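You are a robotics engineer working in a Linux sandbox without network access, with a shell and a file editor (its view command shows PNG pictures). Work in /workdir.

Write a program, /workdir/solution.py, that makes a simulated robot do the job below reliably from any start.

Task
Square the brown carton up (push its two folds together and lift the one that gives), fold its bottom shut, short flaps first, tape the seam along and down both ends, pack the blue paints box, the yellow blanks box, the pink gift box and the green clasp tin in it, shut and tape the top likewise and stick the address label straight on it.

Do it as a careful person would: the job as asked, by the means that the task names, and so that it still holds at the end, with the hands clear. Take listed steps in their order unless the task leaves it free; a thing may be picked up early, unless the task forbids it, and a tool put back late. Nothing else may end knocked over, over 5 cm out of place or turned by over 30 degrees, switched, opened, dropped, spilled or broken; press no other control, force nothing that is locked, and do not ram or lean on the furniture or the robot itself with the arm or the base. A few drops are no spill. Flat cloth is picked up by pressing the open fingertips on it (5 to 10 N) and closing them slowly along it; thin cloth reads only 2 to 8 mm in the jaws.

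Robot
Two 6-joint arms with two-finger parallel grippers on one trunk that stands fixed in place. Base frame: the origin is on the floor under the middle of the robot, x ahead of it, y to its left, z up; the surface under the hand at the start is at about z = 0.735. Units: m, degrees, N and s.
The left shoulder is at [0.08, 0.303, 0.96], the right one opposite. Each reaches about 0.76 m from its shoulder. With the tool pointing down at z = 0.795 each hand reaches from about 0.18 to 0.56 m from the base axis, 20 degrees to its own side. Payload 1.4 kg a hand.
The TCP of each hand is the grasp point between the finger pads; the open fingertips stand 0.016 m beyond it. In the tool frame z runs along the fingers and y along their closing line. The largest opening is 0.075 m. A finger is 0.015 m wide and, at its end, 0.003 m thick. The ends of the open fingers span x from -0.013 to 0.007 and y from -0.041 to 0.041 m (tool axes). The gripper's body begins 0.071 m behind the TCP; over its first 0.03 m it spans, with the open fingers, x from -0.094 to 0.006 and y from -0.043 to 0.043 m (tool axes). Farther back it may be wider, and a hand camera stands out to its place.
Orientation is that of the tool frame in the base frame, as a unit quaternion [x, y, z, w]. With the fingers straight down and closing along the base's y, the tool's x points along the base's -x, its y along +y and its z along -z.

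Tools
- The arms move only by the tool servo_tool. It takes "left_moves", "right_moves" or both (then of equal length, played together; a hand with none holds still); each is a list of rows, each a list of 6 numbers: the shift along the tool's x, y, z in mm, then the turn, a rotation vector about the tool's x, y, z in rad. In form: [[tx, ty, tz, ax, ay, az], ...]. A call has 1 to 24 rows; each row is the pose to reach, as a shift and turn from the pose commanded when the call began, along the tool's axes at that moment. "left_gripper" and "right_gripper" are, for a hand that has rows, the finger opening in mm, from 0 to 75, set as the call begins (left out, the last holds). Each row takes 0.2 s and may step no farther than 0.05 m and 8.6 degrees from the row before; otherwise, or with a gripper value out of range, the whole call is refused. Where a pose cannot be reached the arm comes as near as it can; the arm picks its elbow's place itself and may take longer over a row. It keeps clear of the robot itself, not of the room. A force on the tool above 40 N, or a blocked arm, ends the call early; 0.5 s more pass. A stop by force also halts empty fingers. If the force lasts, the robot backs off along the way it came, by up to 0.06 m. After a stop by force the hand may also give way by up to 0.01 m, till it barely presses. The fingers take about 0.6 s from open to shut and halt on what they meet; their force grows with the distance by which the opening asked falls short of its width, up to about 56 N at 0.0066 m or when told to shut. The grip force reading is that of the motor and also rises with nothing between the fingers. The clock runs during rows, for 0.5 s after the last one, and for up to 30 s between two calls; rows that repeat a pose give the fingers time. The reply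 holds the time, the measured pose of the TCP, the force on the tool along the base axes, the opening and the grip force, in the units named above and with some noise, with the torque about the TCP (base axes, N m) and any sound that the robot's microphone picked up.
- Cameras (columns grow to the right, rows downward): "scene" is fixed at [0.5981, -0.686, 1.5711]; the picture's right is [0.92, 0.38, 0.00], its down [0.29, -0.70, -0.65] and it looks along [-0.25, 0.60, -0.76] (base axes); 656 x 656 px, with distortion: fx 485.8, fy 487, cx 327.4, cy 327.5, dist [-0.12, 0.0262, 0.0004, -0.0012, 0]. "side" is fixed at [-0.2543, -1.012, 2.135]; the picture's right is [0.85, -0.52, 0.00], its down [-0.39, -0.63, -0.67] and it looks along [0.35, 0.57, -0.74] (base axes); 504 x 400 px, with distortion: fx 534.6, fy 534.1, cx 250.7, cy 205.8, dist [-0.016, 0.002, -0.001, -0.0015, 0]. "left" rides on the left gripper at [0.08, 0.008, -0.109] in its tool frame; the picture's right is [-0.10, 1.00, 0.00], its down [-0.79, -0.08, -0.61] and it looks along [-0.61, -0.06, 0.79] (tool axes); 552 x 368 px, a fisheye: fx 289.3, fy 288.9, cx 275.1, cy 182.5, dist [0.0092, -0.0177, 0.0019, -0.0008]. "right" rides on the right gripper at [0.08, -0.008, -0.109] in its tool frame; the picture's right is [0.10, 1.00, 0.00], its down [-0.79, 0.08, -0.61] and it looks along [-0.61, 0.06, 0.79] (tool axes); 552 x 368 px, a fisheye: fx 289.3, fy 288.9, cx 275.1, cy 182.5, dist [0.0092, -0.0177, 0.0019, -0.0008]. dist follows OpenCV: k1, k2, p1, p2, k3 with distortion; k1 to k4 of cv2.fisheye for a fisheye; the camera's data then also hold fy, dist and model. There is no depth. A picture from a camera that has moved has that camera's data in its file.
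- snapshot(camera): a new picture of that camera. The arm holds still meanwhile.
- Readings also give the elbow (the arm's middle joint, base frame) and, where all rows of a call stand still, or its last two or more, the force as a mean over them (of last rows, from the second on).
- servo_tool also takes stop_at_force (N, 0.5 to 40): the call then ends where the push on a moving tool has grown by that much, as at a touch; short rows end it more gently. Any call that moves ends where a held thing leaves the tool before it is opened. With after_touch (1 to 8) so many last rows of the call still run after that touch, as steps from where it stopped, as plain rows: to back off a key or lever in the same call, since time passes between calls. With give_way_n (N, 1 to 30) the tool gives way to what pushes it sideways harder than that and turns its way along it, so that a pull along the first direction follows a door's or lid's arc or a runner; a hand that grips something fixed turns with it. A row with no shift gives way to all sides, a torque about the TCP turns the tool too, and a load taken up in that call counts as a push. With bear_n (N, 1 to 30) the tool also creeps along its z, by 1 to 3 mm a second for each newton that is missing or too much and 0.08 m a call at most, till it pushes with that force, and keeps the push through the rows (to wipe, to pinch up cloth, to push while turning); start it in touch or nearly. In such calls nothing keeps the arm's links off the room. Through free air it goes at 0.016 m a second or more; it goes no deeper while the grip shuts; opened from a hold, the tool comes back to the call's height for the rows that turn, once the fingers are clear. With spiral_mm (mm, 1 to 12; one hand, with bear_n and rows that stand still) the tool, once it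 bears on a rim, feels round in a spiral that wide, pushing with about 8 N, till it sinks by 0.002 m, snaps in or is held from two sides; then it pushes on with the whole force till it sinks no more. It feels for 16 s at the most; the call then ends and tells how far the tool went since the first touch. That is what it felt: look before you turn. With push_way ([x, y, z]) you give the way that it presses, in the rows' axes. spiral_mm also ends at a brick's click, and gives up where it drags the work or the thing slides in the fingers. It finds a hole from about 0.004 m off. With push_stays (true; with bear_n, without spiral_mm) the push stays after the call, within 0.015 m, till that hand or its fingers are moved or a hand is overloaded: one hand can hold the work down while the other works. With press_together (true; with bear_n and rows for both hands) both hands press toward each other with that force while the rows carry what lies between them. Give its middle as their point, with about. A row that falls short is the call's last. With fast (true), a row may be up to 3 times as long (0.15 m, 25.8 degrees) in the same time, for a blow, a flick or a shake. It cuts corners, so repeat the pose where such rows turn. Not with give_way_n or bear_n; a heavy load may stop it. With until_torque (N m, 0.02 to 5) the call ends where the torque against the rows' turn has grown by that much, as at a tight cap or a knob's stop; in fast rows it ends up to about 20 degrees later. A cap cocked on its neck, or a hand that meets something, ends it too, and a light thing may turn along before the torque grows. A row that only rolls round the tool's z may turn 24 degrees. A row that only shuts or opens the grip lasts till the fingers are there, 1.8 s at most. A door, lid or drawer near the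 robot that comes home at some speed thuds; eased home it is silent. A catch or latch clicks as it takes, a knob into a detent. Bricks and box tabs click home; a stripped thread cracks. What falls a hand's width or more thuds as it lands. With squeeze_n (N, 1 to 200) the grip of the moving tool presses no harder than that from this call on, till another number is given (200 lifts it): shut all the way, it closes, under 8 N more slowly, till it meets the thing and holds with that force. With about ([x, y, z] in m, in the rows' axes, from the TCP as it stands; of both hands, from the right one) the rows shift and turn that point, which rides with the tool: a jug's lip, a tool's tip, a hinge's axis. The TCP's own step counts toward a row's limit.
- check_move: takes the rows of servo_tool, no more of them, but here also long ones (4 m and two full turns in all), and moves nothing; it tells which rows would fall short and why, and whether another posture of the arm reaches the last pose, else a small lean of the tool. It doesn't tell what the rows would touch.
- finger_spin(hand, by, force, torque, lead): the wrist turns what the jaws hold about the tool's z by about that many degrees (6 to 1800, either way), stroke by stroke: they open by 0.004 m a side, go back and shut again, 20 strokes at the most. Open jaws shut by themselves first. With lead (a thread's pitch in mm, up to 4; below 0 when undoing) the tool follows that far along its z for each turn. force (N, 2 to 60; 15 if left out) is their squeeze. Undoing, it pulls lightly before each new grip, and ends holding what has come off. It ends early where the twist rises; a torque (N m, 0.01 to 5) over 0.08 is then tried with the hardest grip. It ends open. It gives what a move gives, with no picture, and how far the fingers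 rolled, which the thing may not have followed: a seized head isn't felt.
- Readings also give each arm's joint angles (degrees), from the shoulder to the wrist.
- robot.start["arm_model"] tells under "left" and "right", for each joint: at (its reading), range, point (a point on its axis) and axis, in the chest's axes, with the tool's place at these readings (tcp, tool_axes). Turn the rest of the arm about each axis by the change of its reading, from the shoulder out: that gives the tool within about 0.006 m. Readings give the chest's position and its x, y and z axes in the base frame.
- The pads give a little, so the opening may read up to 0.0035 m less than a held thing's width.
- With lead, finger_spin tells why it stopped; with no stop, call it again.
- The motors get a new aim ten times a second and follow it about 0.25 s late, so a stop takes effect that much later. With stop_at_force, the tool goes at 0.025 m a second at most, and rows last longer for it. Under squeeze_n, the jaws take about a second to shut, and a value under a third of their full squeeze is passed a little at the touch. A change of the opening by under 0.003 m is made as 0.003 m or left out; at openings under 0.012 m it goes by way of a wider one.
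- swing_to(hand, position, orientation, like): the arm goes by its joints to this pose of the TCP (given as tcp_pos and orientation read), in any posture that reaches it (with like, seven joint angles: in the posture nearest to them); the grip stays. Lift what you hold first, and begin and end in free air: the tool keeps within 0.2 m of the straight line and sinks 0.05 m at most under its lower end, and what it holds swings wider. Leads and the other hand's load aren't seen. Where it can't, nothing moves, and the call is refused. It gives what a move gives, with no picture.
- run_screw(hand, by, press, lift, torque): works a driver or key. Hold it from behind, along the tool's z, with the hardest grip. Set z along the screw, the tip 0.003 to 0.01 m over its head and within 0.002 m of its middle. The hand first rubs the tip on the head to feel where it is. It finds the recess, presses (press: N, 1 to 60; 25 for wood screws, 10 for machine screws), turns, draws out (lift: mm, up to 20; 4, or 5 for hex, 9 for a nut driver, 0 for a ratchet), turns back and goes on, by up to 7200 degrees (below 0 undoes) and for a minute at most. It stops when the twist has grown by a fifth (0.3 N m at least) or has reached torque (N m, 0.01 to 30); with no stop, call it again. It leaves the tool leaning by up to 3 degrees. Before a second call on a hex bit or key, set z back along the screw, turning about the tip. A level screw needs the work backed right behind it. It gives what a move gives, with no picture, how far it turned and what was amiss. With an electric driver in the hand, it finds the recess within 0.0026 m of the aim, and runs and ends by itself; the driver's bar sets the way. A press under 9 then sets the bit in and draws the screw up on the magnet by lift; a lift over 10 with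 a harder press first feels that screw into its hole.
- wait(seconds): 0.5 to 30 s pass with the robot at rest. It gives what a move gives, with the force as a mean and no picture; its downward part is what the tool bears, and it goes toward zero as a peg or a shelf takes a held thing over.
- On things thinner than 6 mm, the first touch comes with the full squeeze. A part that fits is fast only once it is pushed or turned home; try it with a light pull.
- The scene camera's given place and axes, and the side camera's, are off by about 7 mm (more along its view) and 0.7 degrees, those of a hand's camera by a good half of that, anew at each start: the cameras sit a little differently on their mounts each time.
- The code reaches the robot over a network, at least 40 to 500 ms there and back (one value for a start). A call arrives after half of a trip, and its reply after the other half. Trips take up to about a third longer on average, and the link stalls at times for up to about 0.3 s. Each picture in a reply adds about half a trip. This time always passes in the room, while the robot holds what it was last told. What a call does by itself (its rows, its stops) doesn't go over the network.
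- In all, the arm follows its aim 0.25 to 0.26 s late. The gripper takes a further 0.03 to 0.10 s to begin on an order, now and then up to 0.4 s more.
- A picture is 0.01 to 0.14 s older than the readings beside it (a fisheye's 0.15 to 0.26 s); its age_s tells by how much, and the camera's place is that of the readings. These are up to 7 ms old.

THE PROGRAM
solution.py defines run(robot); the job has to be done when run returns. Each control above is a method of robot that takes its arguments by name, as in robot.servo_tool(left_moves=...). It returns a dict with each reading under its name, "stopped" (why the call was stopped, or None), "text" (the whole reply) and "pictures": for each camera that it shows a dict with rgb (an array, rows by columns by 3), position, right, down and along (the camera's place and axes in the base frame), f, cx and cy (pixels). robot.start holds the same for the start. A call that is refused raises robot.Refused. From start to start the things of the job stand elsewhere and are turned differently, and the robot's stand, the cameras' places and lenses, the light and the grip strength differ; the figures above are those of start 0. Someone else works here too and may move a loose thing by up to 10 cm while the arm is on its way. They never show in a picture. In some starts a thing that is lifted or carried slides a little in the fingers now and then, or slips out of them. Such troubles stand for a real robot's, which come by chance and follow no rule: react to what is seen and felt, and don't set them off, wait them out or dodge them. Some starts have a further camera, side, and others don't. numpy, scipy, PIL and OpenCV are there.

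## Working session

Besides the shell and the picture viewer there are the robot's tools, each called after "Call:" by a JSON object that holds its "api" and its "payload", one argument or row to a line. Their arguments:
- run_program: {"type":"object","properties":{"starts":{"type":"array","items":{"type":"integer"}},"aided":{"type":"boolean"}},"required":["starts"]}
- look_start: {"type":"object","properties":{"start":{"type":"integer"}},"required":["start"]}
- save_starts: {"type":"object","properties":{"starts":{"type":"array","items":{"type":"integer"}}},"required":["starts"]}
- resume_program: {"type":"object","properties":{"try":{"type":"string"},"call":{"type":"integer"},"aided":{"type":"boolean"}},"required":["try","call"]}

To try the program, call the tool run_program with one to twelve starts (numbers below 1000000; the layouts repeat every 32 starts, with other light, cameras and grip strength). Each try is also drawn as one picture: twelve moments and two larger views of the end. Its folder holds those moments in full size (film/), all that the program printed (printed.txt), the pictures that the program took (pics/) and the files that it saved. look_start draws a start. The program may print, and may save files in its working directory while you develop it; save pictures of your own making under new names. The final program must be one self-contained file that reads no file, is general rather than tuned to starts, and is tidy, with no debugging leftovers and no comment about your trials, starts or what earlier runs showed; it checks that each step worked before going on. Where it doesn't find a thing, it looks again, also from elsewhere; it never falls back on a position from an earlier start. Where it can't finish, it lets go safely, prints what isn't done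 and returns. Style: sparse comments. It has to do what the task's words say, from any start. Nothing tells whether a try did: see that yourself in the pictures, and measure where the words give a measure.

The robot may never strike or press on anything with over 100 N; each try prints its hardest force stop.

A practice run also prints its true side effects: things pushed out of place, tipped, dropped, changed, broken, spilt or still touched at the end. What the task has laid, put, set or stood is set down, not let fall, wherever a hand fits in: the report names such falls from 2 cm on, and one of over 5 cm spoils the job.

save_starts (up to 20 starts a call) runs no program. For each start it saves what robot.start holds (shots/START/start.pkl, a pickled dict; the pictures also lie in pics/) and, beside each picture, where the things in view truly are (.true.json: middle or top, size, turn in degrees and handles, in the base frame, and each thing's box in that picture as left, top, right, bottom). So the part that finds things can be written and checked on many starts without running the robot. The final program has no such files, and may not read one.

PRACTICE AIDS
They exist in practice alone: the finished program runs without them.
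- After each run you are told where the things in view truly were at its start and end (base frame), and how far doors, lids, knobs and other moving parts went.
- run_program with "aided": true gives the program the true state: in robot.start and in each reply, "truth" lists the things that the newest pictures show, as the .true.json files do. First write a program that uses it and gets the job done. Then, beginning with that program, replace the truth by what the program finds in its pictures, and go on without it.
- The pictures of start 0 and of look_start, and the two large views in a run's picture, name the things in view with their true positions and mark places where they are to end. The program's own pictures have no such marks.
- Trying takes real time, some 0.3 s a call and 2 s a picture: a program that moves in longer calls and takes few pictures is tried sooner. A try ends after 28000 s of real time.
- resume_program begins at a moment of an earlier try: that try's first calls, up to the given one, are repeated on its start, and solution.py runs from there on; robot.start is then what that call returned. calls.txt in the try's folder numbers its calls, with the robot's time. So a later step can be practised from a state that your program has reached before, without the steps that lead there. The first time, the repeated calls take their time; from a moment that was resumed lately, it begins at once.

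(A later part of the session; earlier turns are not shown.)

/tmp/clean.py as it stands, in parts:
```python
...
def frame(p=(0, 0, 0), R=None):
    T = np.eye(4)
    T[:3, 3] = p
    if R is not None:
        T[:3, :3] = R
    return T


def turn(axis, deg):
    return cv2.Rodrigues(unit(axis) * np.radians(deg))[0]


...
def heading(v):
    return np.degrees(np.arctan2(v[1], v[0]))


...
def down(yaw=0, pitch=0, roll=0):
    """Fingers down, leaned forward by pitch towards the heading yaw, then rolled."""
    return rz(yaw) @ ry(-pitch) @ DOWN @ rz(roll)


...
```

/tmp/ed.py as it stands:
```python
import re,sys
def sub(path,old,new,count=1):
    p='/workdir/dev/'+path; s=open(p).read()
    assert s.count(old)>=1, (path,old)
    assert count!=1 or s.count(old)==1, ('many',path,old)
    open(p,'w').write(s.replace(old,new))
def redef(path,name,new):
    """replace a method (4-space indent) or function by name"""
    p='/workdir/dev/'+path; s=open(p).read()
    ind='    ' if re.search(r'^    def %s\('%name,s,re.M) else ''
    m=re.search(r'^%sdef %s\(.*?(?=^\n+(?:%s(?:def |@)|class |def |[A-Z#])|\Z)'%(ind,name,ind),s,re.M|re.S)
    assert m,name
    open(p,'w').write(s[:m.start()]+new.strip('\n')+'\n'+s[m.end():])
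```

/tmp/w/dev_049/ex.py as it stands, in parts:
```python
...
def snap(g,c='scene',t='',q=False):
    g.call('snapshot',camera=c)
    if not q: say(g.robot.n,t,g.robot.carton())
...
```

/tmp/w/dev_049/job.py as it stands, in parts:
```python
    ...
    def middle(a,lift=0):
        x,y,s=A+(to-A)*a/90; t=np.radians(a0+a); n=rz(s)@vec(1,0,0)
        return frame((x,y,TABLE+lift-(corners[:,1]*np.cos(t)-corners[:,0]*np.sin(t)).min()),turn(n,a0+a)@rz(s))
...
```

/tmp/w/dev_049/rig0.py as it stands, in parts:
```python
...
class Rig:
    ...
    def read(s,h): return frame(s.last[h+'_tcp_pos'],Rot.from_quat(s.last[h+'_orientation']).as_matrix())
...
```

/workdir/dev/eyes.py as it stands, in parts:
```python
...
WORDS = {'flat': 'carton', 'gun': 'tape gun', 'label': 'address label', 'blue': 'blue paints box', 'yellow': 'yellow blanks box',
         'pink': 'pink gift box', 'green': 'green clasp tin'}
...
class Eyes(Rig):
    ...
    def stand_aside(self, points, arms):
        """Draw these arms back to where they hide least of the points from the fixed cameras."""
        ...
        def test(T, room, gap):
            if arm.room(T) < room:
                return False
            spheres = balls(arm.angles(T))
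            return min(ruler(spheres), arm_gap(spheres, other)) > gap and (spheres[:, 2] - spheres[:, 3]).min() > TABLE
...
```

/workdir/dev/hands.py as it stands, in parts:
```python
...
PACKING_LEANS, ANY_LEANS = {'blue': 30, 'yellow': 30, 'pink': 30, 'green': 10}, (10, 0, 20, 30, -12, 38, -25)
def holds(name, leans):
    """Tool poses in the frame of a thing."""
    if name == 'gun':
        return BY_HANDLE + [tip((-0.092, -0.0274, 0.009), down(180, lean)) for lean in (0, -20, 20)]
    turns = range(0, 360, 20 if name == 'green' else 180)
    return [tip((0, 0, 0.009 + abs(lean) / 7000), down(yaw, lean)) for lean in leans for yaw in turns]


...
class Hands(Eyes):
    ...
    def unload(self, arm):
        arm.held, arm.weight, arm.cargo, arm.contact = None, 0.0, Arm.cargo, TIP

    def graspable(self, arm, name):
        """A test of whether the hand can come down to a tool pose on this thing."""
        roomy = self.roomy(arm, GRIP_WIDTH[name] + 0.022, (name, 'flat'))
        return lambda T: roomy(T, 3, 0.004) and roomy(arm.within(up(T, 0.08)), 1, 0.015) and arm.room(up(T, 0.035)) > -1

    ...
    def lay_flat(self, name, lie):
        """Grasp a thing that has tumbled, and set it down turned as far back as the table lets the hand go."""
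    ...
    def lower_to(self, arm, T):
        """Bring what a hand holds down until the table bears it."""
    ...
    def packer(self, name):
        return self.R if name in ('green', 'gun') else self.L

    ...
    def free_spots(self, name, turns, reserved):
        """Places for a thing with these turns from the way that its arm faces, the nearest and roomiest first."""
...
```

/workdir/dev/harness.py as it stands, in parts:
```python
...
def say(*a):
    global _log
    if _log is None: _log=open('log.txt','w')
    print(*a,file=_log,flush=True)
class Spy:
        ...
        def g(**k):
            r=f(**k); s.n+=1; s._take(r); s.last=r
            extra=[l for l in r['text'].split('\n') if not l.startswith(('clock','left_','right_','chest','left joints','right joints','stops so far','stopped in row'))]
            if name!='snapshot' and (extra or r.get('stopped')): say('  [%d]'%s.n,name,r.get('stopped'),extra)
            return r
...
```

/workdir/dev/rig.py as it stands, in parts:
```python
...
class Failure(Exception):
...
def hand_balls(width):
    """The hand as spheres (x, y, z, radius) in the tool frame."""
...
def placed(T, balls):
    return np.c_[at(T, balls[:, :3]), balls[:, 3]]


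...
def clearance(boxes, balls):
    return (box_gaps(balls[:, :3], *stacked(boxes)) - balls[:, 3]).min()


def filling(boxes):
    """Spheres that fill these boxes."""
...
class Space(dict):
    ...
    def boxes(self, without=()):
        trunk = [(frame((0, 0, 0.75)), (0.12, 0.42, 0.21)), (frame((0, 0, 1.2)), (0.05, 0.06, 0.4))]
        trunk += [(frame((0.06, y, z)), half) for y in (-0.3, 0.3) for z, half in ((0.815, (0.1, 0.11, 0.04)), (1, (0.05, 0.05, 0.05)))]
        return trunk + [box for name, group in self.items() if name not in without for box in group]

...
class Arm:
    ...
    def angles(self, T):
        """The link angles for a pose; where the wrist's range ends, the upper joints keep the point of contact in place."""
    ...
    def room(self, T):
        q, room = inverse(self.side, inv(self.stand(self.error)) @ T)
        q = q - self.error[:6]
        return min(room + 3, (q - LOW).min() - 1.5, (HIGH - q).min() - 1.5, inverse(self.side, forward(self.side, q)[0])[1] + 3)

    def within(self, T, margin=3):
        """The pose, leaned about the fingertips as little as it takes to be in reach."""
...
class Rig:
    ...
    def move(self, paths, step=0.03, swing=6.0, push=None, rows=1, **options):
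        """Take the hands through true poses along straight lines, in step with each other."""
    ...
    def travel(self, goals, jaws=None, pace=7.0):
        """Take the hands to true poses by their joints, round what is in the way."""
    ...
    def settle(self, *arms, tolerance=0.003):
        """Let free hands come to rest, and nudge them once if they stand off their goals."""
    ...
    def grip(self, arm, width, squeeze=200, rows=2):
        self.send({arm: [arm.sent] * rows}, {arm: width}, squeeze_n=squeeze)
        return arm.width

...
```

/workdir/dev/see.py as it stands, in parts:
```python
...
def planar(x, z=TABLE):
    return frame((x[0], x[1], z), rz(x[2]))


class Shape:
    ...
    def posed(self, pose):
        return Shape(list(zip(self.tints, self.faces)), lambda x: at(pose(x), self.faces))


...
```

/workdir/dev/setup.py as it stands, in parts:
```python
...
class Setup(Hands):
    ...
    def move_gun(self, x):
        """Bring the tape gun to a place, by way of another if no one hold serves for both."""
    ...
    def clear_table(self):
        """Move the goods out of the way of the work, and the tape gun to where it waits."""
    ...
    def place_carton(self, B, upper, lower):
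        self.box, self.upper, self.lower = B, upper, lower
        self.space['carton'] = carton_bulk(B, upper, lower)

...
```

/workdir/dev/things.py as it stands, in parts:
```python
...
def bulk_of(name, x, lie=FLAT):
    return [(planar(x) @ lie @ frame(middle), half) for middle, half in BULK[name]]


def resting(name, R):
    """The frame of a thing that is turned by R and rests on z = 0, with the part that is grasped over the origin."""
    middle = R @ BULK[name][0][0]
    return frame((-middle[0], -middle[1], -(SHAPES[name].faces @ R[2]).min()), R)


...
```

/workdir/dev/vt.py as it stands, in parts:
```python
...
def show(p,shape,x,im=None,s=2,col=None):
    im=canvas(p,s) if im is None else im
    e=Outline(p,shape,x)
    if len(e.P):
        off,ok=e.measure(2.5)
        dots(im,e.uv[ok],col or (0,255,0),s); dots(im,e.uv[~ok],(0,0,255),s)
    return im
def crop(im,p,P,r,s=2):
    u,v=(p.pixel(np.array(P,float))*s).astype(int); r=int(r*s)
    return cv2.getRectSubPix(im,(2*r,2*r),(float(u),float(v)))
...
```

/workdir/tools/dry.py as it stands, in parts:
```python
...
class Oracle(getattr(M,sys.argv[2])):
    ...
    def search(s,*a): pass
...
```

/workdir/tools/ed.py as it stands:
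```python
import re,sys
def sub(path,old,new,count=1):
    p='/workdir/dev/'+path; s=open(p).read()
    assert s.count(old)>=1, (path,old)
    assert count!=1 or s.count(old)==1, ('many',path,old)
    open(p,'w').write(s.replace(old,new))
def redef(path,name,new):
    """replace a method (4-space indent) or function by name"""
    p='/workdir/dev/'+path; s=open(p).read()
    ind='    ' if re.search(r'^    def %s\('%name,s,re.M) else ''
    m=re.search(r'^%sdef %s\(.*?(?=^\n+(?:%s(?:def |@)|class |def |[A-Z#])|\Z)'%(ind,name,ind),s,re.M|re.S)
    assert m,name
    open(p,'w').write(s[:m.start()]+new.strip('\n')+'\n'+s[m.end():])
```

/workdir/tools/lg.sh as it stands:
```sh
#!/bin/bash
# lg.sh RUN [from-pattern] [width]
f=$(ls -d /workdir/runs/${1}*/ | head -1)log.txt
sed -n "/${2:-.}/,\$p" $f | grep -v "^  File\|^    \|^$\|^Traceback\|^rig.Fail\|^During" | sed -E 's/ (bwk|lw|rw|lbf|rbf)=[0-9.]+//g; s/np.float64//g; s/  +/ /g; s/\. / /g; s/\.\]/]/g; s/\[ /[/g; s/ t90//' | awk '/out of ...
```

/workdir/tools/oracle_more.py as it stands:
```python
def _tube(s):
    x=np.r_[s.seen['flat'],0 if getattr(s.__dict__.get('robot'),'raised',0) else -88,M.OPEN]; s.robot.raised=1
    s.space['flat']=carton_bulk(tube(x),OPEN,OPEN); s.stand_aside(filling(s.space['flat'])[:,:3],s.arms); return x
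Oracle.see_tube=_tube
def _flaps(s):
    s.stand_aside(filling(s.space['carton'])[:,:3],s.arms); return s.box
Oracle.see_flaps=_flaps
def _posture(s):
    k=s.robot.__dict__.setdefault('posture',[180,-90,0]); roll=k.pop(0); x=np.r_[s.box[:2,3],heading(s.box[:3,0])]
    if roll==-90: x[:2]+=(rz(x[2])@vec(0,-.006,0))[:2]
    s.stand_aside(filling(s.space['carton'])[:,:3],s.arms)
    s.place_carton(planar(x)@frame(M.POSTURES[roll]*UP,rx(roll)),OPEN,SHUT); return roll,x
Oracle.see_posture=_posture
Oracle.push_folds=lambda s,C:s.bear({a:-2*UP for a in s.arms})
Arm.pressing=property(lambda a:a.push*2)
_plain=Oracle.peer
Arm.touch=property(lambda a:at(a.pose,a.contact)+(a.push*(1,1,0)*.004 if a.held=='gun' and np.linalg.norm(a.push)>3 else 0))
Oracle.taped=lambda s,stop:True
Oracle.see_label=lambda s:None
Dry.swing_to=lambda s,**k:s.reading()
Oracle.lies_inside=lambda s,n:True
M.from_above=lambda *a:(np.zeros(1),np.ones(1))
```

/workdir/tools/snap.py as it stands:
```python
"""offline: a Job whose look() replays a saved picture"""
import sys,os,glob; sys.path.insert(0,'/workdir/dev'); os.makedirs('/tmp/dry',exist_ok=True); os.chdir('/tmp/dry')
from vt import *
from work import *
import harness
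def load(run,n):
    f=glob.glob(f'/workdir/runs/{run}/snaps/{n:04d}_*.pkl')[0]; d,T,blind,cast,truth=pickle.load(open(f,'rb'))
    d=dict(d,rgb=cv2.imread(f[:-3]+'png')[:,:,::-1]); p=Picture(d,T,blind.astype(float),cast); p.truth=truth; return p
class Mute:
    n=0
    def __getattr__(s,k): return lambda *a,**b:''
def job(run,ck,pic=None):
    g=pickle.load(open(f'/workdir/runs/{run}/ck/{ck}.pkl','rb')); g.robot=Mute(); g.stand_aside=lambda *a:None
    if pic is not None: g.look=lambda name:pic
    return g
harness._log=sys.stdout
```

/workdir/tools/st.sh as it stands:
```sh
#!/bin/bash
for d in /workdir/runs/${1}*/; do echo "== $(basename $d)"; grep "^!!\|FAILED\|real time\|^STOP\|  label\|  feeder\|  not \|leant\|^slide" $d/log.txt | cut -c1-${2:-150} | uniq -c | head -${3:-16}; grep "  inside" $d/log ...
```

```bash
cd /workdir; cat > /tmp/t5.py <<'E'
exec(open('/workdir/tools/snap.py').read())
p=load('072_start105',213); g=job('072_start105',195,p); g.overview=lambda:[p]; g.robot.judge=lambda *a:0
t=time.time(); lie=g.search('gun',lies=LIES['gun']); print([lie is L for L in LIES['gun']],g.seen['gun'],time.time()-t)
im=show(p,SHAPES['gun'].posed(lambda x:planar(x)@lie),g.seen['gun']); a=crop(im,p,(*g.seen['gun'][:2],.78),130)
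p=load('072_start105',216); lie=g.search('gun',[p],lies=LIES['gun']); print([lie is L for L in LIES['gun']],g.seen['gun'])
im=show(p,SHAPES['gun'].posed(lambda x:planar(x)@lie),g.seen['gun']); cv2.imwrite('/tmp/m.png',np.hstack([a,crop(im,p,(*g.seen['gun'][:2],.78),130)]))
E
python3 /tmp/t5.py
cat > /tmp/drop.txt <<'E'
g.space.pop("unknown",0); g.clear_table(); del g.space['flat']; g.place_carton(up(g.bench,.127),OPEN,OPEN)
ch=np.random.default_rng(n); Oracle.grip=lambda s,a,w,*x,**k:(Rig.grip(s,a,w,*x,**k),.03)[1] if s.expect==.002 else Rig.grip(s,a,w,*x,**k)
for name,k in (('gun',0),('gun',1),('gun',2),('gun',3),('blue',1),('yellow',2),('green',1)):
    lie=LIES[name][k]; side=g.packer(name).side; old=g.seen[name]; g.space.pop(name,0)
    while True:
        x=vec(ch.uniform(g.near+.05,.62),side*ch.uniform(.15,.5),ch.uniform(-180,180)); b=filling(bulk_of(name,x,lie))
        if clearance(g.space.boxes(),b)>0.005 and b[:,0].min()>g.near+.02: break
    g.seen[name]=x; t0=time.time()
    try:
        if k: g.lay_flat(name,lie)
        g.space[name]=bulk_of(name,g.seen[name])
        if name=='gun' and k!=1: g.move_gun(g.park)
        r='ok'
    except Failure as e: r=str(e)[-22:]+str(x.round(2))
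    for a in g.arms: g.unload(a)
    g.seen[name]=old; g.space[name]=bulk_of(name,old); g.stand_aside(TABLE_TOP,g.arms)
    print(name[:2],k,r,'%ds'%(time.time()-t0),end=' | ')
E
python3 tools/dry.py work Job "$(cat /tmp/drop.txt)" 0 1 2 3 4 5 | cut -c1-600 | tail -20; grep "lay flat" /tmp/dry/log.txt | head -14
```

```text
  lies 0.13/21 0.34/28 0.69/79 0.60/74
[False, False, True, False] [  0.648  -0.373 122.978] 1.859593152999878
  lies 0.18/35 0.22/35 0.71/139 0.45/64
[False, False, True, False] [  0.653  -0.374 124.749]
gu 0 ok 0s | gu 1  place is out of reach[ 0.57 -0.16 82.68] 1s | gu 2  place is out of reach[ 0.33 -0.38 52.99] 1s | gu 3 ok 2s | bl 1 ok 0s | ye 2 ok 0s | gr 1 ok 0s | 0 276s/10s lay_flat:l:fixed=-8 <lambda>:l:fixed=1 
gu 0 ok 0s | gu 1 ok 1s | gu 2 ok 1s | gu 3 ot be taken as it lies[  0.49  -0.2  -34.88] 0s | bl 1 ok 0s | ye 2 ok 0s | gr 1 ok 0s | 1 247s/8s 
gu 0 ok 0s | gu 1 ok 1s | gu 2 ok 1s | gu 3 ok 1s | bl 1 ok 0s | ye 2 ok 0s | gr 1 ok 0s | 2 274s/10s lay_flat:l:fixed=-8 
gu 0 ok 0s | gu 1 ok 1s | gu 2 ok 1s | gu 3 ok 1s | bl 1 ok 0s | ye 2 ok 0s | gr 1 ok 0s | 3 293s/11s lay_flat:l:fixed=-6 
gu 0  place is out of reach[  0.61  -0.33 171.45] 0s | gu 1 ok 1s | gu 2 ot be taken as it lies[   0.61   -0.38 -131.98] 0s | gu 3 ot be taken as it lies[  0.61  -0.27 -99.44] 0s | bl 1 ok 0s | ye 2 ok 0s | gr 1 ok 0s | 4 142s/8s 
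gu 0 ok 0s | gu 1 ok 2s | gu 2 ot be taken as it lies[  0.62  -0.38 -95.58] 1s | gu 3 ok 1s | bl 1 ok 0s | ye 2 ok 0s | gr 1 ok 0s | 5 254s/10s 
lay flat gun [ 13.629  78.273  27.257  78.078  -9.333 111.248] [  0.65  -0.4  230.38] [ 14.23   84.093  62.35  -56.443 -43.849 -90.   ] [-0. -1.  0.]
lay flat gun [-20.148  21.886 131.074  29.969  -9.566 107.109] [   0.65    -0.37  -126.766] [ 12.467  82.111  77.899 -80.928 -18.878 -76.348] [-0.342  0.     0.94 ]
lay flat gun [ 1.794 58.41  68.191 53.4    0.     2.798] [  0.53   -0.34  115.135] [-30.842  71.326  94.758 -79.569  49.72   72.783] [-0.342  0.     0.94 ]
lay flat blue [-12.708  42.535 109.977  -2.261  42.238 -49.628] [   0.41     0.31  -178.363] [  1.637  27.245 154.288 -51.533   0.     -0.   ] [-0.  1.  0.]
lay flat yellow [ 24.019  37.13   98.239  30.883 -14.668  45.985] [ 0.44   0.34  66.009] [-20.73   46.23  120.197   9.694  49.89   95.065] [-0.342 -0.     0.94 ]
lay flat green [ -0.249  62.637  69.76   70.321 -10.724 -23.962] [ 0.44  -0.34  -6.009] [ -18.932   46.961   96.077   49.568   43.567 -107.978] [ 0.     0.342 -0.94 ]
lay flat gun [  5.14   69.65   45.344  47.985 -10.66   31.143] [ 0.57  -0.28  62.246] [-32.655  61.025  62.935  69.25   69.432  75.925] [-1. -0.  0.]
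lay flat gun [ -1.759  46.843  94.586   2.22   11.926 -15.684] [  0.63  -0.28 -27.99] [-14.73   62.638 120.043 -81.266  60.795  99.252] [-0.342 -0.     0.94 ]
lay flat blue [-10.909  38.988 104.07   35.008  -9.813  78.794] [ 0.39   0.34  96.911] [  4.424  31.054 118.457  30.051  -9.99   87.475] [0. 1. 0.]
lay flat yellow [  3.276  30.327 110.437  19.528  -3.476   9.607] [ 0.42  0.34 66.34] [-22.033  44.684 124.306   9.072  49.972  92.53 ] [-0.342 -0.     0.94 ]
lay flat green [ -2.221  42.838 108.965  24.205  24.7    99.48 ] [ 0.39  -0.34  -6.911] [ -21.686   39.703  110.613   43.991   43.136 -110.455] [ 0.     0.342 -0.94 ]
lay flat gun [-13.279  39.464 103.337  27.512  -2.495  14.307] [   0.56    -0.43  -134.574] [ 11.344  70.694  99.456 -80.149 -65.919  90.   ] [ 0. -1.  0.]
lay flat gun [-24.983  57.104  67.376  55.364  -9.999  89.1  ] [  0.53   -0.49  187.989] [  1.175  87.943  64.848 -79.689 -51.933 -86.227] [-0.342  0.     0.94 ]
lay flat gun [ 15.516  34.755 112.006  26.471 -18.864  69.845] [ 0.59  -0.52   7.457] [ -12.17    65.452  112.737  -79.713  -57.469 -102.336] [-0.342  0.     0.94 ]
```

View /tmp/m.png

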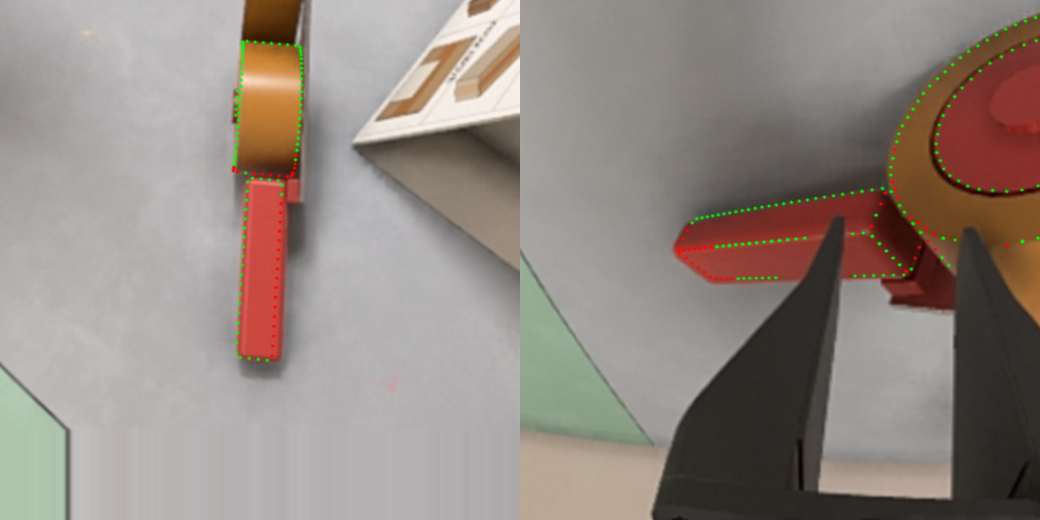

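```bash
cd /workdir; cat > /tmp/e.py <<'E'
exec(open('/workdir/tools/ed.py').read())
redef('hands.py','lay_flat','''
    def righting(self, name, lie):
        """A grasp and hold for a thing that has tumbled, and a spot and pose that turn it as far back as the table lets the hand go."""
        arm, G, (middle, half) = self.packer(name), planar(self.seen[name]) @ lie, BULK[name][0]
        roomy, rest, p = self.roomy(arm, 0.06), bulk_of(name, self.seen[name], lie)[1:], at(G, middle)
        p[2] = max(TABLE + 0.025, p[2] + (np.abs(G[2, :3]) @ half - (0.016 if name == 'green' else 0.004)) * (name in GOODS))

        def usable(T, room, gap):
            return roomy(T, room, gap) and roomy(T @ frame((0, 0, -0.06)), 0, gap) and arm.room(arm.within(up(T, 0.07))) > 0

        # A thing that is taken a little askew turns square to the jaws as they shut.
        grasps = [(T @ frame(R=rx(askew)), inv(G) @ T) for askew in (0, 15, -15, 30, -30) for lean in (*ANY_LEANS, 50) for way in (90, -90)
                  for axis in range(3) if half[axis] < 0.028 and abs(G[2, axis]) < 0.2 for T in [frame(p, down(heading(G[:3, axis]) + way, lean))]]
        grasps = [(T, hold) for T, hold in grasps if usable(T, 1, 0.002) and (not rest or clearance(rest, placed(T, hand_balls(0.03))) > 0)]
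        spots, fingers = self.free_spots(name, np.arange(0, 360, 30), self.turning)[:400], hand_balls(0.045 if name == 'gun' else 0.055)
        for tilt, (T, hold) in itertools.product((0, 20, 32, 43, 90), grasps[:10]):
            for axis, over in itertools.product(((1, 0, 0), (-1, 0, 0), (0, 1, 0), (0, -1, 0)), (0, 180)[:1 + (name in GOODS)]):
                S = frame((*middle[:2], 0)) @ resting(name, turn(axis, tilt) @ rx(over)) @ hold
                for spot in spots if (placed(S, fingers) @ (0, 0, 1, -1)).min() > 0.004 else ():
                    if usable(planar(spot) @ S, 6, 0.01):
                        say('lay flat', name, tilt, arm.angles(T), spot, arm.angles(planar(spot) @ S))  #dbg
                        return T, hold, spot, planar(spot) @ S
        raise Failure(f'the {WORDS[name]} cannot be taken as it lies')

    def lay_flat(self, name, lie):
        arm, (T, hold, self.spot, S) = self.packer(name), self.righting(name, lie)
        self.space[name] = bulk_of(name, self.seen[name], lie)
        try:
            self.travel({arm: T @ frame((0, 0, -0.06))}, {arm: 0.06 if name == 'gun' else 0.072})
        finally:
            del self.space[name]
        self.settle(arm)
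        self.move({arm: T}, step=0.012)
        if self.grip(arm, 0, 200 if name == 'gun' else 30, rows=5) < 0.015:
            raise Failure(f'the {WORDS[name]} is not held well')
        self.load(arm, name, hold)
        self.move({arm: arm.within(up(T, 0.07))}, step=0.02)
        self.lower_to(arm, S)
        self.grip(arm, arm.width + 0.018, rows=4)
        self.move({arm: arm.goal @ frame((0, 0, -0.06))}, step=0.012)
        self.seen[name] = self.spot
''')
E
python3 /tmp/e.py; python3 tools/dry.py work Job "$(cat /tmp/drop.txt)" 0 1 2 3 4 5 6 7 8 9 | cut -c1-600 | tail -20; grep "lay flat" /tmp/dry/log.txt | awk '{print $3,$4}' | sort | uniq -c
```

```text
gu 0 ok 0s | gu 1 ok 1s | gu 2 un is not where it was[ 0.33 -0.38 52.99] 1s | gu 3  place is out of reach[  0.49  -0.28 179.  ] 1s | bl 1 ok 0s | ye 2 ok 0s | gr 1 ok 1s | 0 287s/10s lay_flat:l:fixed=-10 
gu 0 ok 0s | gu 1 ok 1s | gu 2 ok 1s | gu 3 ok 1s | bl 1 ok 0s | ye 2 ok 0s | gr 1 ok 0s | 1 321s/9s 
gu 0 ok 0s | gu 1 ok 1s | gu 2 ok 1s | gu 3 ok 1s | bl 1 ok 0s | ye 2 ok 0s | gr 1 ok 0s | 2 272s/9s 
gu 0 ok 0s | gu 1 ok 1s | gu 2 ok 1s | gu 3 ok 2s | bl 1 ok 0s | ye 2 ok 0s | gr 1 ok 0s | 3 328s/12s 
gu 0  place is out of reach[  0.61  -0.33 171.45] 0s | gu 1 ok 1s | gu 2 ok 1s | gu 3  place is out of reach[  0.61  -0.27 -99.44] 1s | bl 1 ok 0s | ye 2 ok 0s | gr 1 ok 0s | 4 248s/9s 
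gu 0 ok 0s | gu 1 ok 2s | gu 2 ok 1s | gu 3 ok 1s | bl 1 ok 0s | ye 2 ok 0s | gr 1 ok 1s | 5 330s/11s 
gu 0 ok 0s | gu 1 ok 1s | gu 2 ok 1s | gu 3 ok 1s | bl 1 ok 0s | ye 2 ok 0s | gr 1 ok 0s | 6 291s/8s 
gu 0 ok 0s | gu 1 ok 1s | gu 2 ok 1s | gu 3 ok 1s | bl 1 ok 0s | ye 2 ok 0s | gr 1 ok 0s | 7 296s/9s 
gu 0 ok 0s | gu 1 ok 1s | gu 2 ok 1s | gu 3  place is out of reach[  0.51  -0.38 148.09] 1s | bl 1 ok 0s | ye 2 ok 1s | gr 1 ok 0s | 8 354s/10s lay_flat:l:fixed=-6 <lambda>:l:fixed=1 
gu 0  place is out of reach[  0.55  -0.4  149.54] 0s | gu 1 ok 1s | gu 2 ok 1s | gu 3 ok 2s | bl 1 ok 0s | ye 2 ok 0s | gr 1 ok 0s | 9 279s/10s 
      8 blue 32
      2 blue 43
      7 green 20
      3 green 32
     19 gun 20
      1 gun 32
     10 gun 90
     10 yellow 20
```

```bash
cd /workdir; cat > /tmp/e.py <<'E'
exec(open('/workdir/tools/ed.py').read())
sub('hands.py',"""        spots, fingers = self.free_spots(name, np.arange(0, 360, 30), self.turning)[:400], hand_balls(0.045 if name == 'gun' else 0.055)
""","""        test, fingers = self.graspable(arm, name), hand_balls(0.045 if name == 'gun' else 0.055)
        spots = [spot for spot in self.free_spots(name, np.arange(0, 360, 30), self.turning)[:500]
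                 if any(test(planar(spot) @ hold) for hold in holds(name, (10, 30)))]
""")
E
python3 /tmp/e.py; python3 tools/dry.py work Job "$(cat /tmp/drop.txt)" 0 4 8 | cut -c1-600 | tail -20;  python3 tools/build.py dbg
```

```text
gu 0 ok 0s | gu 1 ok 2s | gu 2 ok 2s | gu 3 ok 2s | bl 1 ok 1s | ye 2 ok 1s | gr 1 ok 1s | 0 330s/13s lay_flat:l:fixed=-10 
gu 0  place is out of reach[  0.61  -0.33 171.45] 0s | gu 1 ok 1s | gu 2 ok 1s | gu 3 ok 1s | bl 1 ok 1s | ye 2 ok 1s | gr 1 ok 1s | 4 267s/12s 
gu 0 ok 0s | gu 1 ok 1s | gu 2 ok 1s | gu 3 ok 1s | bl 1 ok 0s | ye 2 ok 1s | gr 1 ok 1s | 8 367s/13s lay_flat:l:fixed=-6 <lambda>:l:fixed=1 
```

Call:
{"api": "run_program", "payload": {
  "starts": [102,225,210,201],
  "aided": true
}}

```text
start 102: the program ran to its end; ended at 1075 s after 687 calls; force stops 0; side effects: order left top is still touched; order back top is still touched; order right top is still touched; picture: runs/075_start102/film.png
truly, at the start (base frame, m): blue paints box middle [0.506, 0.427, 0.754], turned 167.0 degrees; brown carton inside top [0.489, 0.224, 0.813], turned -83.0 degrees; yellow blanks box middle [0.409, 0.4, 0.752], turned -86.0 degrees; pink gift box middle [0.446, 0.547, 0.749], turned 120.0 degrees; green clasp tin middle [0.581, -0.476, 0.752], turned 93.0 degrees; address label middle [0.62, 0.466, 0.81], turned -98.0 degrees; brown carton back bottom flap middle [0.463, 0.069, 0.746], turned to 0.0 degrees (shut 90.0, open 0.0); brown carton right bottom flap middle [0.471, 0.035, 0.739], turned to -0.0 degrees (shut 90.0, open 0.0); brown carton front bottom flap middle [0.445, 0.218, 0.737], turned to 0.0 degrees (shut 90.0, open 0.0); brown carton back wall middle [0.551, 0.08, 0.746],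 turned to 178.0 degrees (shut 90.0, open 0.0); brown carton right wall middle [0.556, 0.045, 0.739], turned to 2.0 degrees (shut 90.0, open 0.0); brown carton left bottom flap middle [0.444, 0.253, 0.743], turned to 0.0 degrees (shut 90.0, open 0.0); brown carton left wall middle [0.529, 0.264, 0.743], turned to 2.0 degrees (shut 90.0, open 0.0); brown carton right top flap middle [0.64, 0.056, 0.739], turned to -0.0 degrees (shut 90.0, open 0.0); brown carton back top flap middle [0.639, 0.091, 0.746], turned to 0.0 degrees (shut 90.0, open 0.0)
truly, at the end (base frame, m): brown carton middle [0.352, -0.009, 0.812], turned -90.0 degrees; blue paints box middle [0.266, -0.066, 0.712], turned 90.0 degrees; brown carton inside top [0.319, -0.009, 0.73], turned -90.0 degrees; yellow blanks box middle [0.305, -0.068, 0.74], turned 90.0 degrees; pink gift box middle [0.232, -0.069, 0.742], turned -90.0 degrees; green clasp tin middle [0.269, 0.006, 0.71], turned -147.0 degrees; address label middle [0.62, 0.466, 0.81], turned -98.0 degrees; brown carton right top flap middle [0.239, -0.122, 0.832], turned to 1.0 degrees (shut 90.0, open 0.0); brown carton left top flap middle [0.24, 0.101, 0.832], turned to 1.4 degrees (shut 90.0, open 0.0); brown carton right wall middle [0.291, -0.122, 0.765], turned to 88.7 degrees (shut 90.0, open 0.0); brown carton front top flap middle [0.298, -0.009, 0.882], turned to -0.5 degrees (shut 90.0, open 0.0); brown carton left wall middle [0.292, 0.101, 0.765], turned to 88.7 degrees (shut 90.0, open 0.0); brown carton right bottom flap middle [0.32, -0.084, 0.727], turned to 89.8 degrees (shut 90.0, open 0.0); brown carton left bottom flap middle [0.321, 0.063, 0.729], turned to 89.8 degrees (shut 90.0, open 0.0); brown carton back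 top flap middle [0.181, -0.012, 0.791], turned to 7.6 degrees (shut 90.0, open 0.0); red tape gun middle [0.552, -0.273, 0.764], turned 10.0 degrees
truly, parts that move: brown carton back bottom flap turns from 90 (shut) to 0 (open) degrees: 0 at the start, -15.3 to 90.5 on the way, 90.2 at the end; brown carton right bottom flap turns from 90 (shut) to 0 (open) degrees: -0 at the start, -0 to 172 on the way, 89.8 at the end; brown carton front bottom flap turns from 90 (shut) to 0 (open) degrees: 0 at the start, 0 to 90.4 on the way, 90.1 at the end; brown carton back wall turns from 90 (shut) to 0 (open) degrees: 178 at the start, 45 to 178 on the way, 91.2 at the end; brown carton right wall turns from 90 (shut) to 0 (open) degrees: 2 at the start, 2 to 135 on the way, 88.7 at the end; brown carton left bottom flap turns from 90 (shut) to 0 (open) degrees: 0 at the start, 0 to 172 on the way, 89.8 at the end; brown carton left wall turns from 90 (shut) to 0 (open) degrees: 2 at the start, 2 to 135 on the way, 88.7 at the end; brown carton right top flap turns from 90 (shut) to 0 (open) degrees: -0 at the start, -0.3 to 2.5 on the way, 1 at the end
Stopped because a short flap does not go down. Not done: shutting and taping the top; putting the tape gun back; labelling.

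start 225: the program ran to its end; ended at 1406 s after 913 calls; force stops 0; side effects: none; picture: runs/075_start225/film.png
truly, at the start (base frame, m): brown carton middle [0.442, 0.19, 0.737], turned -80.0 degrees; blue paints box middle [0.641, 0.57, 0.754], turned 47.0 degrees; brown carton inside top [0.398, 0.182, 0.813], turned -80.0 degrees; yellow blanks box middle [0.499, 0.399, 0.752], turned 92.0 degrees; pink gift box middle [0.501, 0.567, 0.749], turned -93.0 degrees; green clasp tin middle [0.568, -0.356, 0.752], turned 75.0 degrees; address label middle [0.67, 0.406, 0.81], turned -90.0 degrees; brown carton back bottom flap middle [0.381, 0.027, 0.746], turned to 0.0 degrees (shut 90.0, open 0.0); brown carton right bottom flap middle [0.391, -0.007, 0.739], turned to -0.0 degrees (shut 90.0, open 0.0); brown carton front bottom flap middle [0.355, 0.175, 0.737], turned to 0.0 degrees (shut 90.0, open 0.0); brown carton left bottom flap middle [0.353, 0.21, 0.743], turned to 0.0 degrees (shut 90.0, open 0.0); brown carton back wall middle [0.468, 0.043, 0.746], turned to 178.0 degrees (shut 90.0, open 0.0); brown carton right wall middle [0.474, 0.008, 0.739], turned to 2.0 degrees (shut 90.0, open 0.0); brown carton left wall middle [0.436, 0.225, 0.743], turned to 2.0 degrees (shut 90.0, open 0.0); brown carton back top flap middle [0.556, 0.058, 0.746], turned to 0.0 degrees (shut 90.0, open 0.0); brown carton right top flap middle [0.558, 0.023, 0.739], turned to -0.0 degrees (shut 90.0, open 0.0)
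truly, at the end (base frame, m): brown carton middle [0.357, -0.027, 0.787], turned 112.0 degrees; address label middle [0.45, 0.008, 0.84], turned -160.0 degrees; brown carton right wall middle [0.387, 0.103, 0.787], turned to 91.9 degrees (shut 90.0, open 0.0); brown carton right top flap middle [0.4, 0.067, 0.834], turned to 89.9 degrees (shut 90.0, open 0.0)
truly, parts that move: brown carton back bottom flap turns from 90 (shut) to 0 (open) degrees: 0 at the start, -14.3 to 90.4 on the way, 90 at the end; brown carton right bottom flap turns from 90 (shut) to 0 (open) degrees: -0 at the start, -0 to 172 on the way, 89.7 at the end; brown carton front bottom flap turns from 90 (shut) to 0 (open) degrees: 0 at the start, -0.3 to 90.4 on the way, 90 at the end; brown carton left bottom flap turns from 90 (shut) to 0 (open) degrees: 0 at the start, 0 to 172 on the way, 89.7 at the end; brown carton back wall turns from 90 (shut) to 0 (open) degrees: 178 at the start, 45 to 178 on the way, 88.1 at the end; brown carton right wall turns from 90 (shut) to 0 (open) degrees: 2 at the start, 2 to 135 on the way, 91.9 at the end; brown carton left wall turns from 90 (shut) to 0 (open) degrees: 2 at the start, 2 to 135 on the way, 91.9 at the end; brown carton back top flap turns from 90 (shut) to 0 (open) degrees: 0 at the start, -1.1 to 90.4 on the way, 90.3 at the end
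The carton is packed, sealed and labelled.

start 210: the program ran to its end; ended at 1370 s after 859 calls; force stops 0; side effects: none; picture: runs/075_start210/film.png
truly, at the start (base frame, m): brown carton middle [0.501, -0.018, 0.737], turned -97.0 degrees; blue paints box middle [0.6, 0.363, 0.754], turned -25.0 degrees; brown carton inside top [0.457, -0.013, 0.813], turned -97.0 degrees; yellow blanks box middle [0.484, 0.146, 0.752], turned -179.0 degrees; pink gift box middle [0.582, 0.172, 0.749], turned -119.0 degrees; green clasp tin middle [0.443, -0.55, 0.752], turned 140.0 degrees; address label middle [0.709, 0.227, 0.81], turned -88.0 degrees; brown carton back bottom flap middle [0.395, -0.156, 0.746], turned to 0.0 degrees (shut 90.0, open 0.0); brown carton right bottom flap middle [0.395, -0.192, 0.739], turned to -0.0 degrees (shut 90.0, open 0.0); brown carton back wall middle [0.484, -0.167, 0.746], turned to 178.0 degrees (shut 90.0, open 0.0); brown carton right wall middle [0.479, -0.202, 0.739], turned to 2.0 degrees (shut 90.0, open 0.0); brown carton left bottom flap middle [0.421, 0.027, 0.743], turned to 0.0 degrees (shut 90.0, open 0.0); brown carton front bottom flap middle [0.413, -0.007, 0.737], turned to 0.0 degrees (shut 90.0, open 0.0); brown carton back top flap middle [0.572, -0.177, 0.746], turned to 0.0 degrees (shut 90.0, open 0.0); brown carton right top flap middle [0.564, -0.212, 0.739], turned to -0.0 degrees (shut 90.0, open 0.0); brown carton left wall middle [0.505, 0.017, 0.743], turned to 2.0 degrees (shut 90.0, open 0.0)
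truly, at the end (base frame, m): brown carton middle [0.354, -0.024, 0.787], turned 114.0 degrees; address label middle [0.709, 0.227, 0.81], turned -88.0 degrees; brown carton right top flap middle [0.395, 0.072, 0.834], turned to 90.0 degrees (shut 90.0, open 0.0); brown carton right wall middle [0.381, 0.107, 0.787], turned to 91.2 degrees (shut 90.0, open 0.0); brown carton left top flap middle [0.456, -0.063, 0.833], turned to 91.9 degrees (shut 90.0, open 0.0); brown carton front top flap middle [0.389, -0.009, 0.838], turned to 90.1 degrees (shut 90.0, open 0.0); brown carton left wall middle [0.47, -0.098, 0.787], turned to 91.2 degrees (shut 90.0, open 0.0); brown carton back top flap middle [0.461, 0.018, 0.838], turned to 90.3 degrees (shut 90.0, open 0.0); brown carton back wall middle [0.497, 0.034, 0.787], turned to 88.8 degrees (shut 90.0, open 0.0); red tape gun middle [0.589, -0.356, 0.764], turned 7.0 degrees
truly, parts that move: brown carton back bottom flap turns from 90 (shut) to 0 (open) degrees: 0 at the start, -15.6 to 90.6 on the way, 90 at the end; brown carton right bottom flap turns from 90 (shut) to 0 (open) degrees: -0 at the start, -0 to 172 on the way, 89.7 at the end; brown carton back wall turns from 90 (shut) to 0 (open) degrees: 178 at the start, 45 to 178 on the way, 88.8 at the end; brown carton right wall turns from 90 (shut) to 0 (open) degrees: 2 at the start, 2 to 135 on the way, 91.2 at the end; brown carton left bottom flap turns from 90 (shut) to 0 (open) degrees: 0 at the start, 0 to 172 on the way, 89.7 at the end; brown carton front bottom flap turns from 90 (shut) to 0 (open) degrees: 0 at the start, 0 to 90.4 on the way, 90 at the end; brown carton back top flap turns from 90 (shut) to 0 (open) degrees: 0 at the start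, 0 to 90.4 on the way, 90.3 at the end; brown carton right top flap turns from 90 (shut) to 0 (open) degrees: -0 at the start, -0 to 112.1 on the way, 90 at the end
Stopped because the label is still on the feeder. Not done: labelling.

start 201: the program ran to its end; ended at 1377 s after 840 calls; force stops 0; side effects: none; picture: runs/075_start201/film.png
truly, at the start (base frame, m): brown carton middle [0.409, 0.13, 0.737], turned -98.0 degrees; blue paints box middle [0.411, 0.397, 0.754], turned 154.0 degrees; brown carton inside top [0.364, 0.136, 0.813], turned -98.0 degrees; yellow blanks box middle [0.3, 0.392, 0.752], turned -117.0 degrees; pink gift box middle [0.281, 0.281, 0.749], turned 51.0 degrees; green clasp tin middle [0.296, -0.416, 0.752], turned 100.0 degrees; address label middle [0.606, 0.353, 0.81], turned -89.0 degrees; brown carton back bottom flap middle [0.301, -0.007, 0.746], turned to 0.0 degrees (shut 90.0, open 0.0); brown carton right bottom flap middle [0.3, -0.042, 0.739], turned to -0.0 degrees (shut 90.0, open 0.0); brown carton back wall middle [0.389, -0.019, 0.746], turned to 178.0 degrees (shut 90.0, open 0.0); brown carton right wall middle [0.384, -0.054, 0.739], turned to 2.0 degrees (shut 90.0, open 0.0); brown carton front bottom flap middle [0.321, 0.141, 0.737], turned to 0.0 degrees (shut 90.0, open 0.0); brown carton left bottom flap middle [0.329, 0.176, 0.743], turned to 0.0 degrees (shut 90.0, open 0.0); brown carton back top flap middle [0.477, -0.031, 0.746], turned to 0.0 degrees (shut 90.0, open 0.0); brown carton right top flap middle [0.468, -0.065, 0.739], turned to -0.0 degrees (shut 90.0, open 0.0); brown carton left wall middle [0.413, 0.164, 0.743], turned to 2.0 degrees (shut 90.0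, open 0.0)
truly, at the end (base frame, m): brown carton middle [0.35, -0.024, 0.787], turned 113.0 degrees; blue paints box middle [0.435, 0.068, 0.761], turned -67.0 degrees; address label middle [0.442, 0.018, 0.84], turned -157.0 degrees; brown carton right top flap middle [0.391, 0.072, 0.834], turned to 89.9 degrees (shut 90.0, open 0.0); brown carton right wall middle [0.376, 0.108, 0.787], turned to 91.0 degrees (shut 90.0, open 0.0); brown carton front top flap middle [0.385, -0.009, 0.838], turned to 90.0 degrees (shut 90.0, open 0.0); brown carton back top flap middle [0.457, 0.019, 0.838], turned to 90.2 degrees (shut 90.0, open 0.0); brown carton back wall middle [0.492, 0.034, 0.787], turned to 89.0 degrees (shut 90.0, open 0.0)
truly, parts that move: brown carton back bottom flap turns from 90 (shut) to 0 (open) degrees: 0 at the start, -15.3 to 90.6 on the way, 90 at the end; brown carton right bottom flap turns from 90 (shut) to 0 (open) degrees: -0 at the start, -0 to 172 on the way, 89.7 at the end; brown carton back wall turns from 90 (shut) to 0 (open) degrees: 178 at the start, 45 to 178 on the way, 89 at the end; brown carton right wall turns from 90 (shut) to 0 (open) degrees: 2 at the start, 2 to 135 on the way, 91 at the end; brown carton front bottom flap turns from 90 (shut) to 0 (open) degrees: 0 at the start, 0 to 90.5 on the way, 90 at the end; brown carton left bottom flap turns from 90 (shut) to 0 (open) degrees: 0 at the start, 0 to 172 on the way, 89.7 at the end; brown carton back top flap turns from 90 (shut) to 0 (open) degrees: 0 at the start, 0 to 90.4 on the way, 90.2 at the end; brown carton right top flap turns from 90 (shut) to 0 (open) degrees: -0 at the start, -0 to 112 on the way, 89.9 at the end
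The carton is packed, sealed and labelled.
```

```bash
cd /workdir; tools/st.sh 075 130 12; tools/lg.sh 075_start102 "checkpoint.*pink" 200 42
```

```text
== 075_start102
      1   not blue (array([  0.512,   0.418, -13.509]), np.float64(0.61), 39, np.float64(0.97))
      1   not yellow (array([  0.417,   0.395, -87.075]), np.float64(0.72), 18, np.float64(0.46))
      1   not yellow (array([  0.416,   0.395, -85.86 ]), np.float64(1.0), 18, np.float64(0.46))
      1   not yellow (array([ 0.559,  0.416, -2.385]), np.float64(0.14), 4, np.float64(0.97))
      1   not pink (array([  0.437,   0.54 , -51.271]), 0.67, 8, np.float64(0.43))
      1   not pink None
      1   not pink (array([  0.437,   0.54 , -51.271]), 0.67, 8, np.float64(0.43))
      1 !! tape_end (0.055,) the tape does not take hold
      1 !! stow ('green',) the green clasp tin is not held well
      3 !! shut_short (112,) a short flap does not go down
      1 FAILED shutting and taping the top a short flap does not go down Traceback (most recent call last):
      1 real time 1163
blue 40 yellow 19 pink 14 pink 175 green 43 
== 075_start201
      1 STOP stopped in row 6 (left hand): the held thing left the tool; the commanded pose is now the measured one
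      1 !! stow ('yellow',) the held thing left the tool
      1   feeder 0.11059168406895228 1.0
      1   label [ 0.005 -0.025] -0.30594291795213735 0.9680851063829787 91 0.9803921568627451
      1 real time 1522
blue 46 yellow 0 yellow 0 yellow 26 pink 44 green 39 
== 075_start210
      1   [544] servo_tool None ['the right forearm leant on something, up to 5 N']
      1   [545] servo_tool None ['the right forearm leant on something, up to 5 N']
      1   feeder 0.9751146657126291 1.0
      1 !! peel_label () the label is still on the feeder
      1   feeder 0.9642048954963685 1.0
      1 !! peel_label () the label is still on the feeder
      1   feeder 0.9646857346807207 1.0
      1 !! peel_label () the label is still on the feeder
      1 FAILED labelling the label is still on the feeder Traceback (most recent call last):
      1 real time 1509
blue 98 yellow 23 pink 75 green 37 
== 075_start225
      1 !! stow ('blue',) the blue paints box is not where it was
      1 slide blue [-0.057 -0.069  0.   ] [21.24  68.638 53.127 23.706  2.659 86.87 ]
      1 !! tape_end (-0.02,) the tape does not take hold
      1   feeder 5.044055869802832e-05 1.0
      1   label [-0.    -0.023] -3.231423148756548 0.9166666666666666 88 0.9803921568627451
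      1 real time 1602
blue 78 yellow 24 pink 29 green 32 
== checkpoint 572 pink
579 saw green [0.579 -0.484 0 ] 0.91/85 err [-1.9 -7.6 0 ]
585 took green 0.0 [-0.004 0.001 -0.006]
!! stow ('green',) the green clasp tin is not held well
 File "/workdir/dev/work.py", line 107, in stow
590 saw green [0.516 -0.478 0 ] 0.83/67 err [-0.1 -6.1 0 ]
593 saw green [0.511 -0.479 0 ] 0.90/83 err [-4.8 -7 0 ]
598 took green 0.0458 [-0.002 -0.001 -0.003]
601 carton [0.453 -0.009] [110 -2 -0 1 8 -3] 0.95/123/0.8 0.29/17/0.5 | C[0.52, 0.028, 0.787] y-68 btfk=5.4
607 in r lag [-1 -0 -2] P [0 -0 1] 
608 set r lag [2 5 5] P [0 -0 -4] 
610 out r lag [2 1 2] P [-0 -0 -1] 
 inside green 43.288395
== checkpoint 611 green
== checkpoint 611 packing
##### shutting and taping the top 611
613 carton [0.446 -0.014] [112 -1 -0 1 8 -3] 0.81/83/0.7 0.93/111/0.9 | C[0.52, 0.028, 0.787] y-68 btfk=5.4 fbf=90.3
617 clasp l lag [-2 4 -1] P [3 -5 -1] r lag [-0 -2 -1] P [-2 5 -1] 
618 turned l lag [-1 -1 -2] P [2 -4 1] r lag [2 -3 0] P [-1 7 -2] 
623 carton [0.436 -0.01 ] [113 -1 -0 1 8 -3] 0.68/52/0.5 0.85/64/0.6 | C[0.51, 0.035, 0.787] y-67 btfk=5.4
625 carton [0.437 -0.01 ] [113 -0 -1 1 7 -13] 0.87/68/0.5 0.86/64/0.6 | C[0.51, 0.035, 0.787] y-67 btfk=5.4
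630 45 l lag [-18 38 -15] P [3 -10 -5] r lag [17 -35 1] P [-3 9 -5] 
!! shut_short (112,) a short flap does not go down
636 carton [0.422 0.046] [110 0 -1 4 7 -16] 0.00/0/0.3 0.44/33/0.6 | C[0.479, 0.023, 0.821] y-68 t74 btfk=5.4
639 carton [0.406 -0.016] [103 -1 -4 2 7 -3] 0.76/55/0.5 0.92/114/1.0 | C[0.484, 0.015, 0.787] y-77 bbfk=90.2 btfk=5.5
644 45 l lag [-11 43 -15] P [1 -11 -5] r lag [12 -36 -4] P [-2 10 -6] 
!! shut_short (112,) a short flap does not go down
650 carton [0.389 0 ] [115 -3 2 5 11 -5] 0.24/12/0.3 0.22/17/0.6 | C[0.454, 0.006, 0.826] y-78 t76 btfk=5.5
653 carton [0.375 -0.024] [95 -1 -6 3 7 -2] 0.68/42/0.4 0.94/117/1.0 | C[0.456, -0.002, 0.787] y-85 bbfk=90.2 btfk=5.5
658 45 l lag [-4 43 -12] P [-0 -11 -6] r lag [1 -38 -7] P [-1 11 -6] 
!! shut_short (112,) a short flap does not go down
FAILED shutting and taping the top a short flap does not go down Traceback (most recent call last):
 [667] servo_tool None ['heard: thud']
669 saw gun [0.403 -0.442 -93.956] 0.92/127 err [-6.9 -5 0 ]
674 took gun 0.0217 [0.001 -0.002 -0.002]
686 saw gun [0.58 -0.263 9.927] 0.84/112 err [-7 -5.4 -0.1]
real time 1163
```

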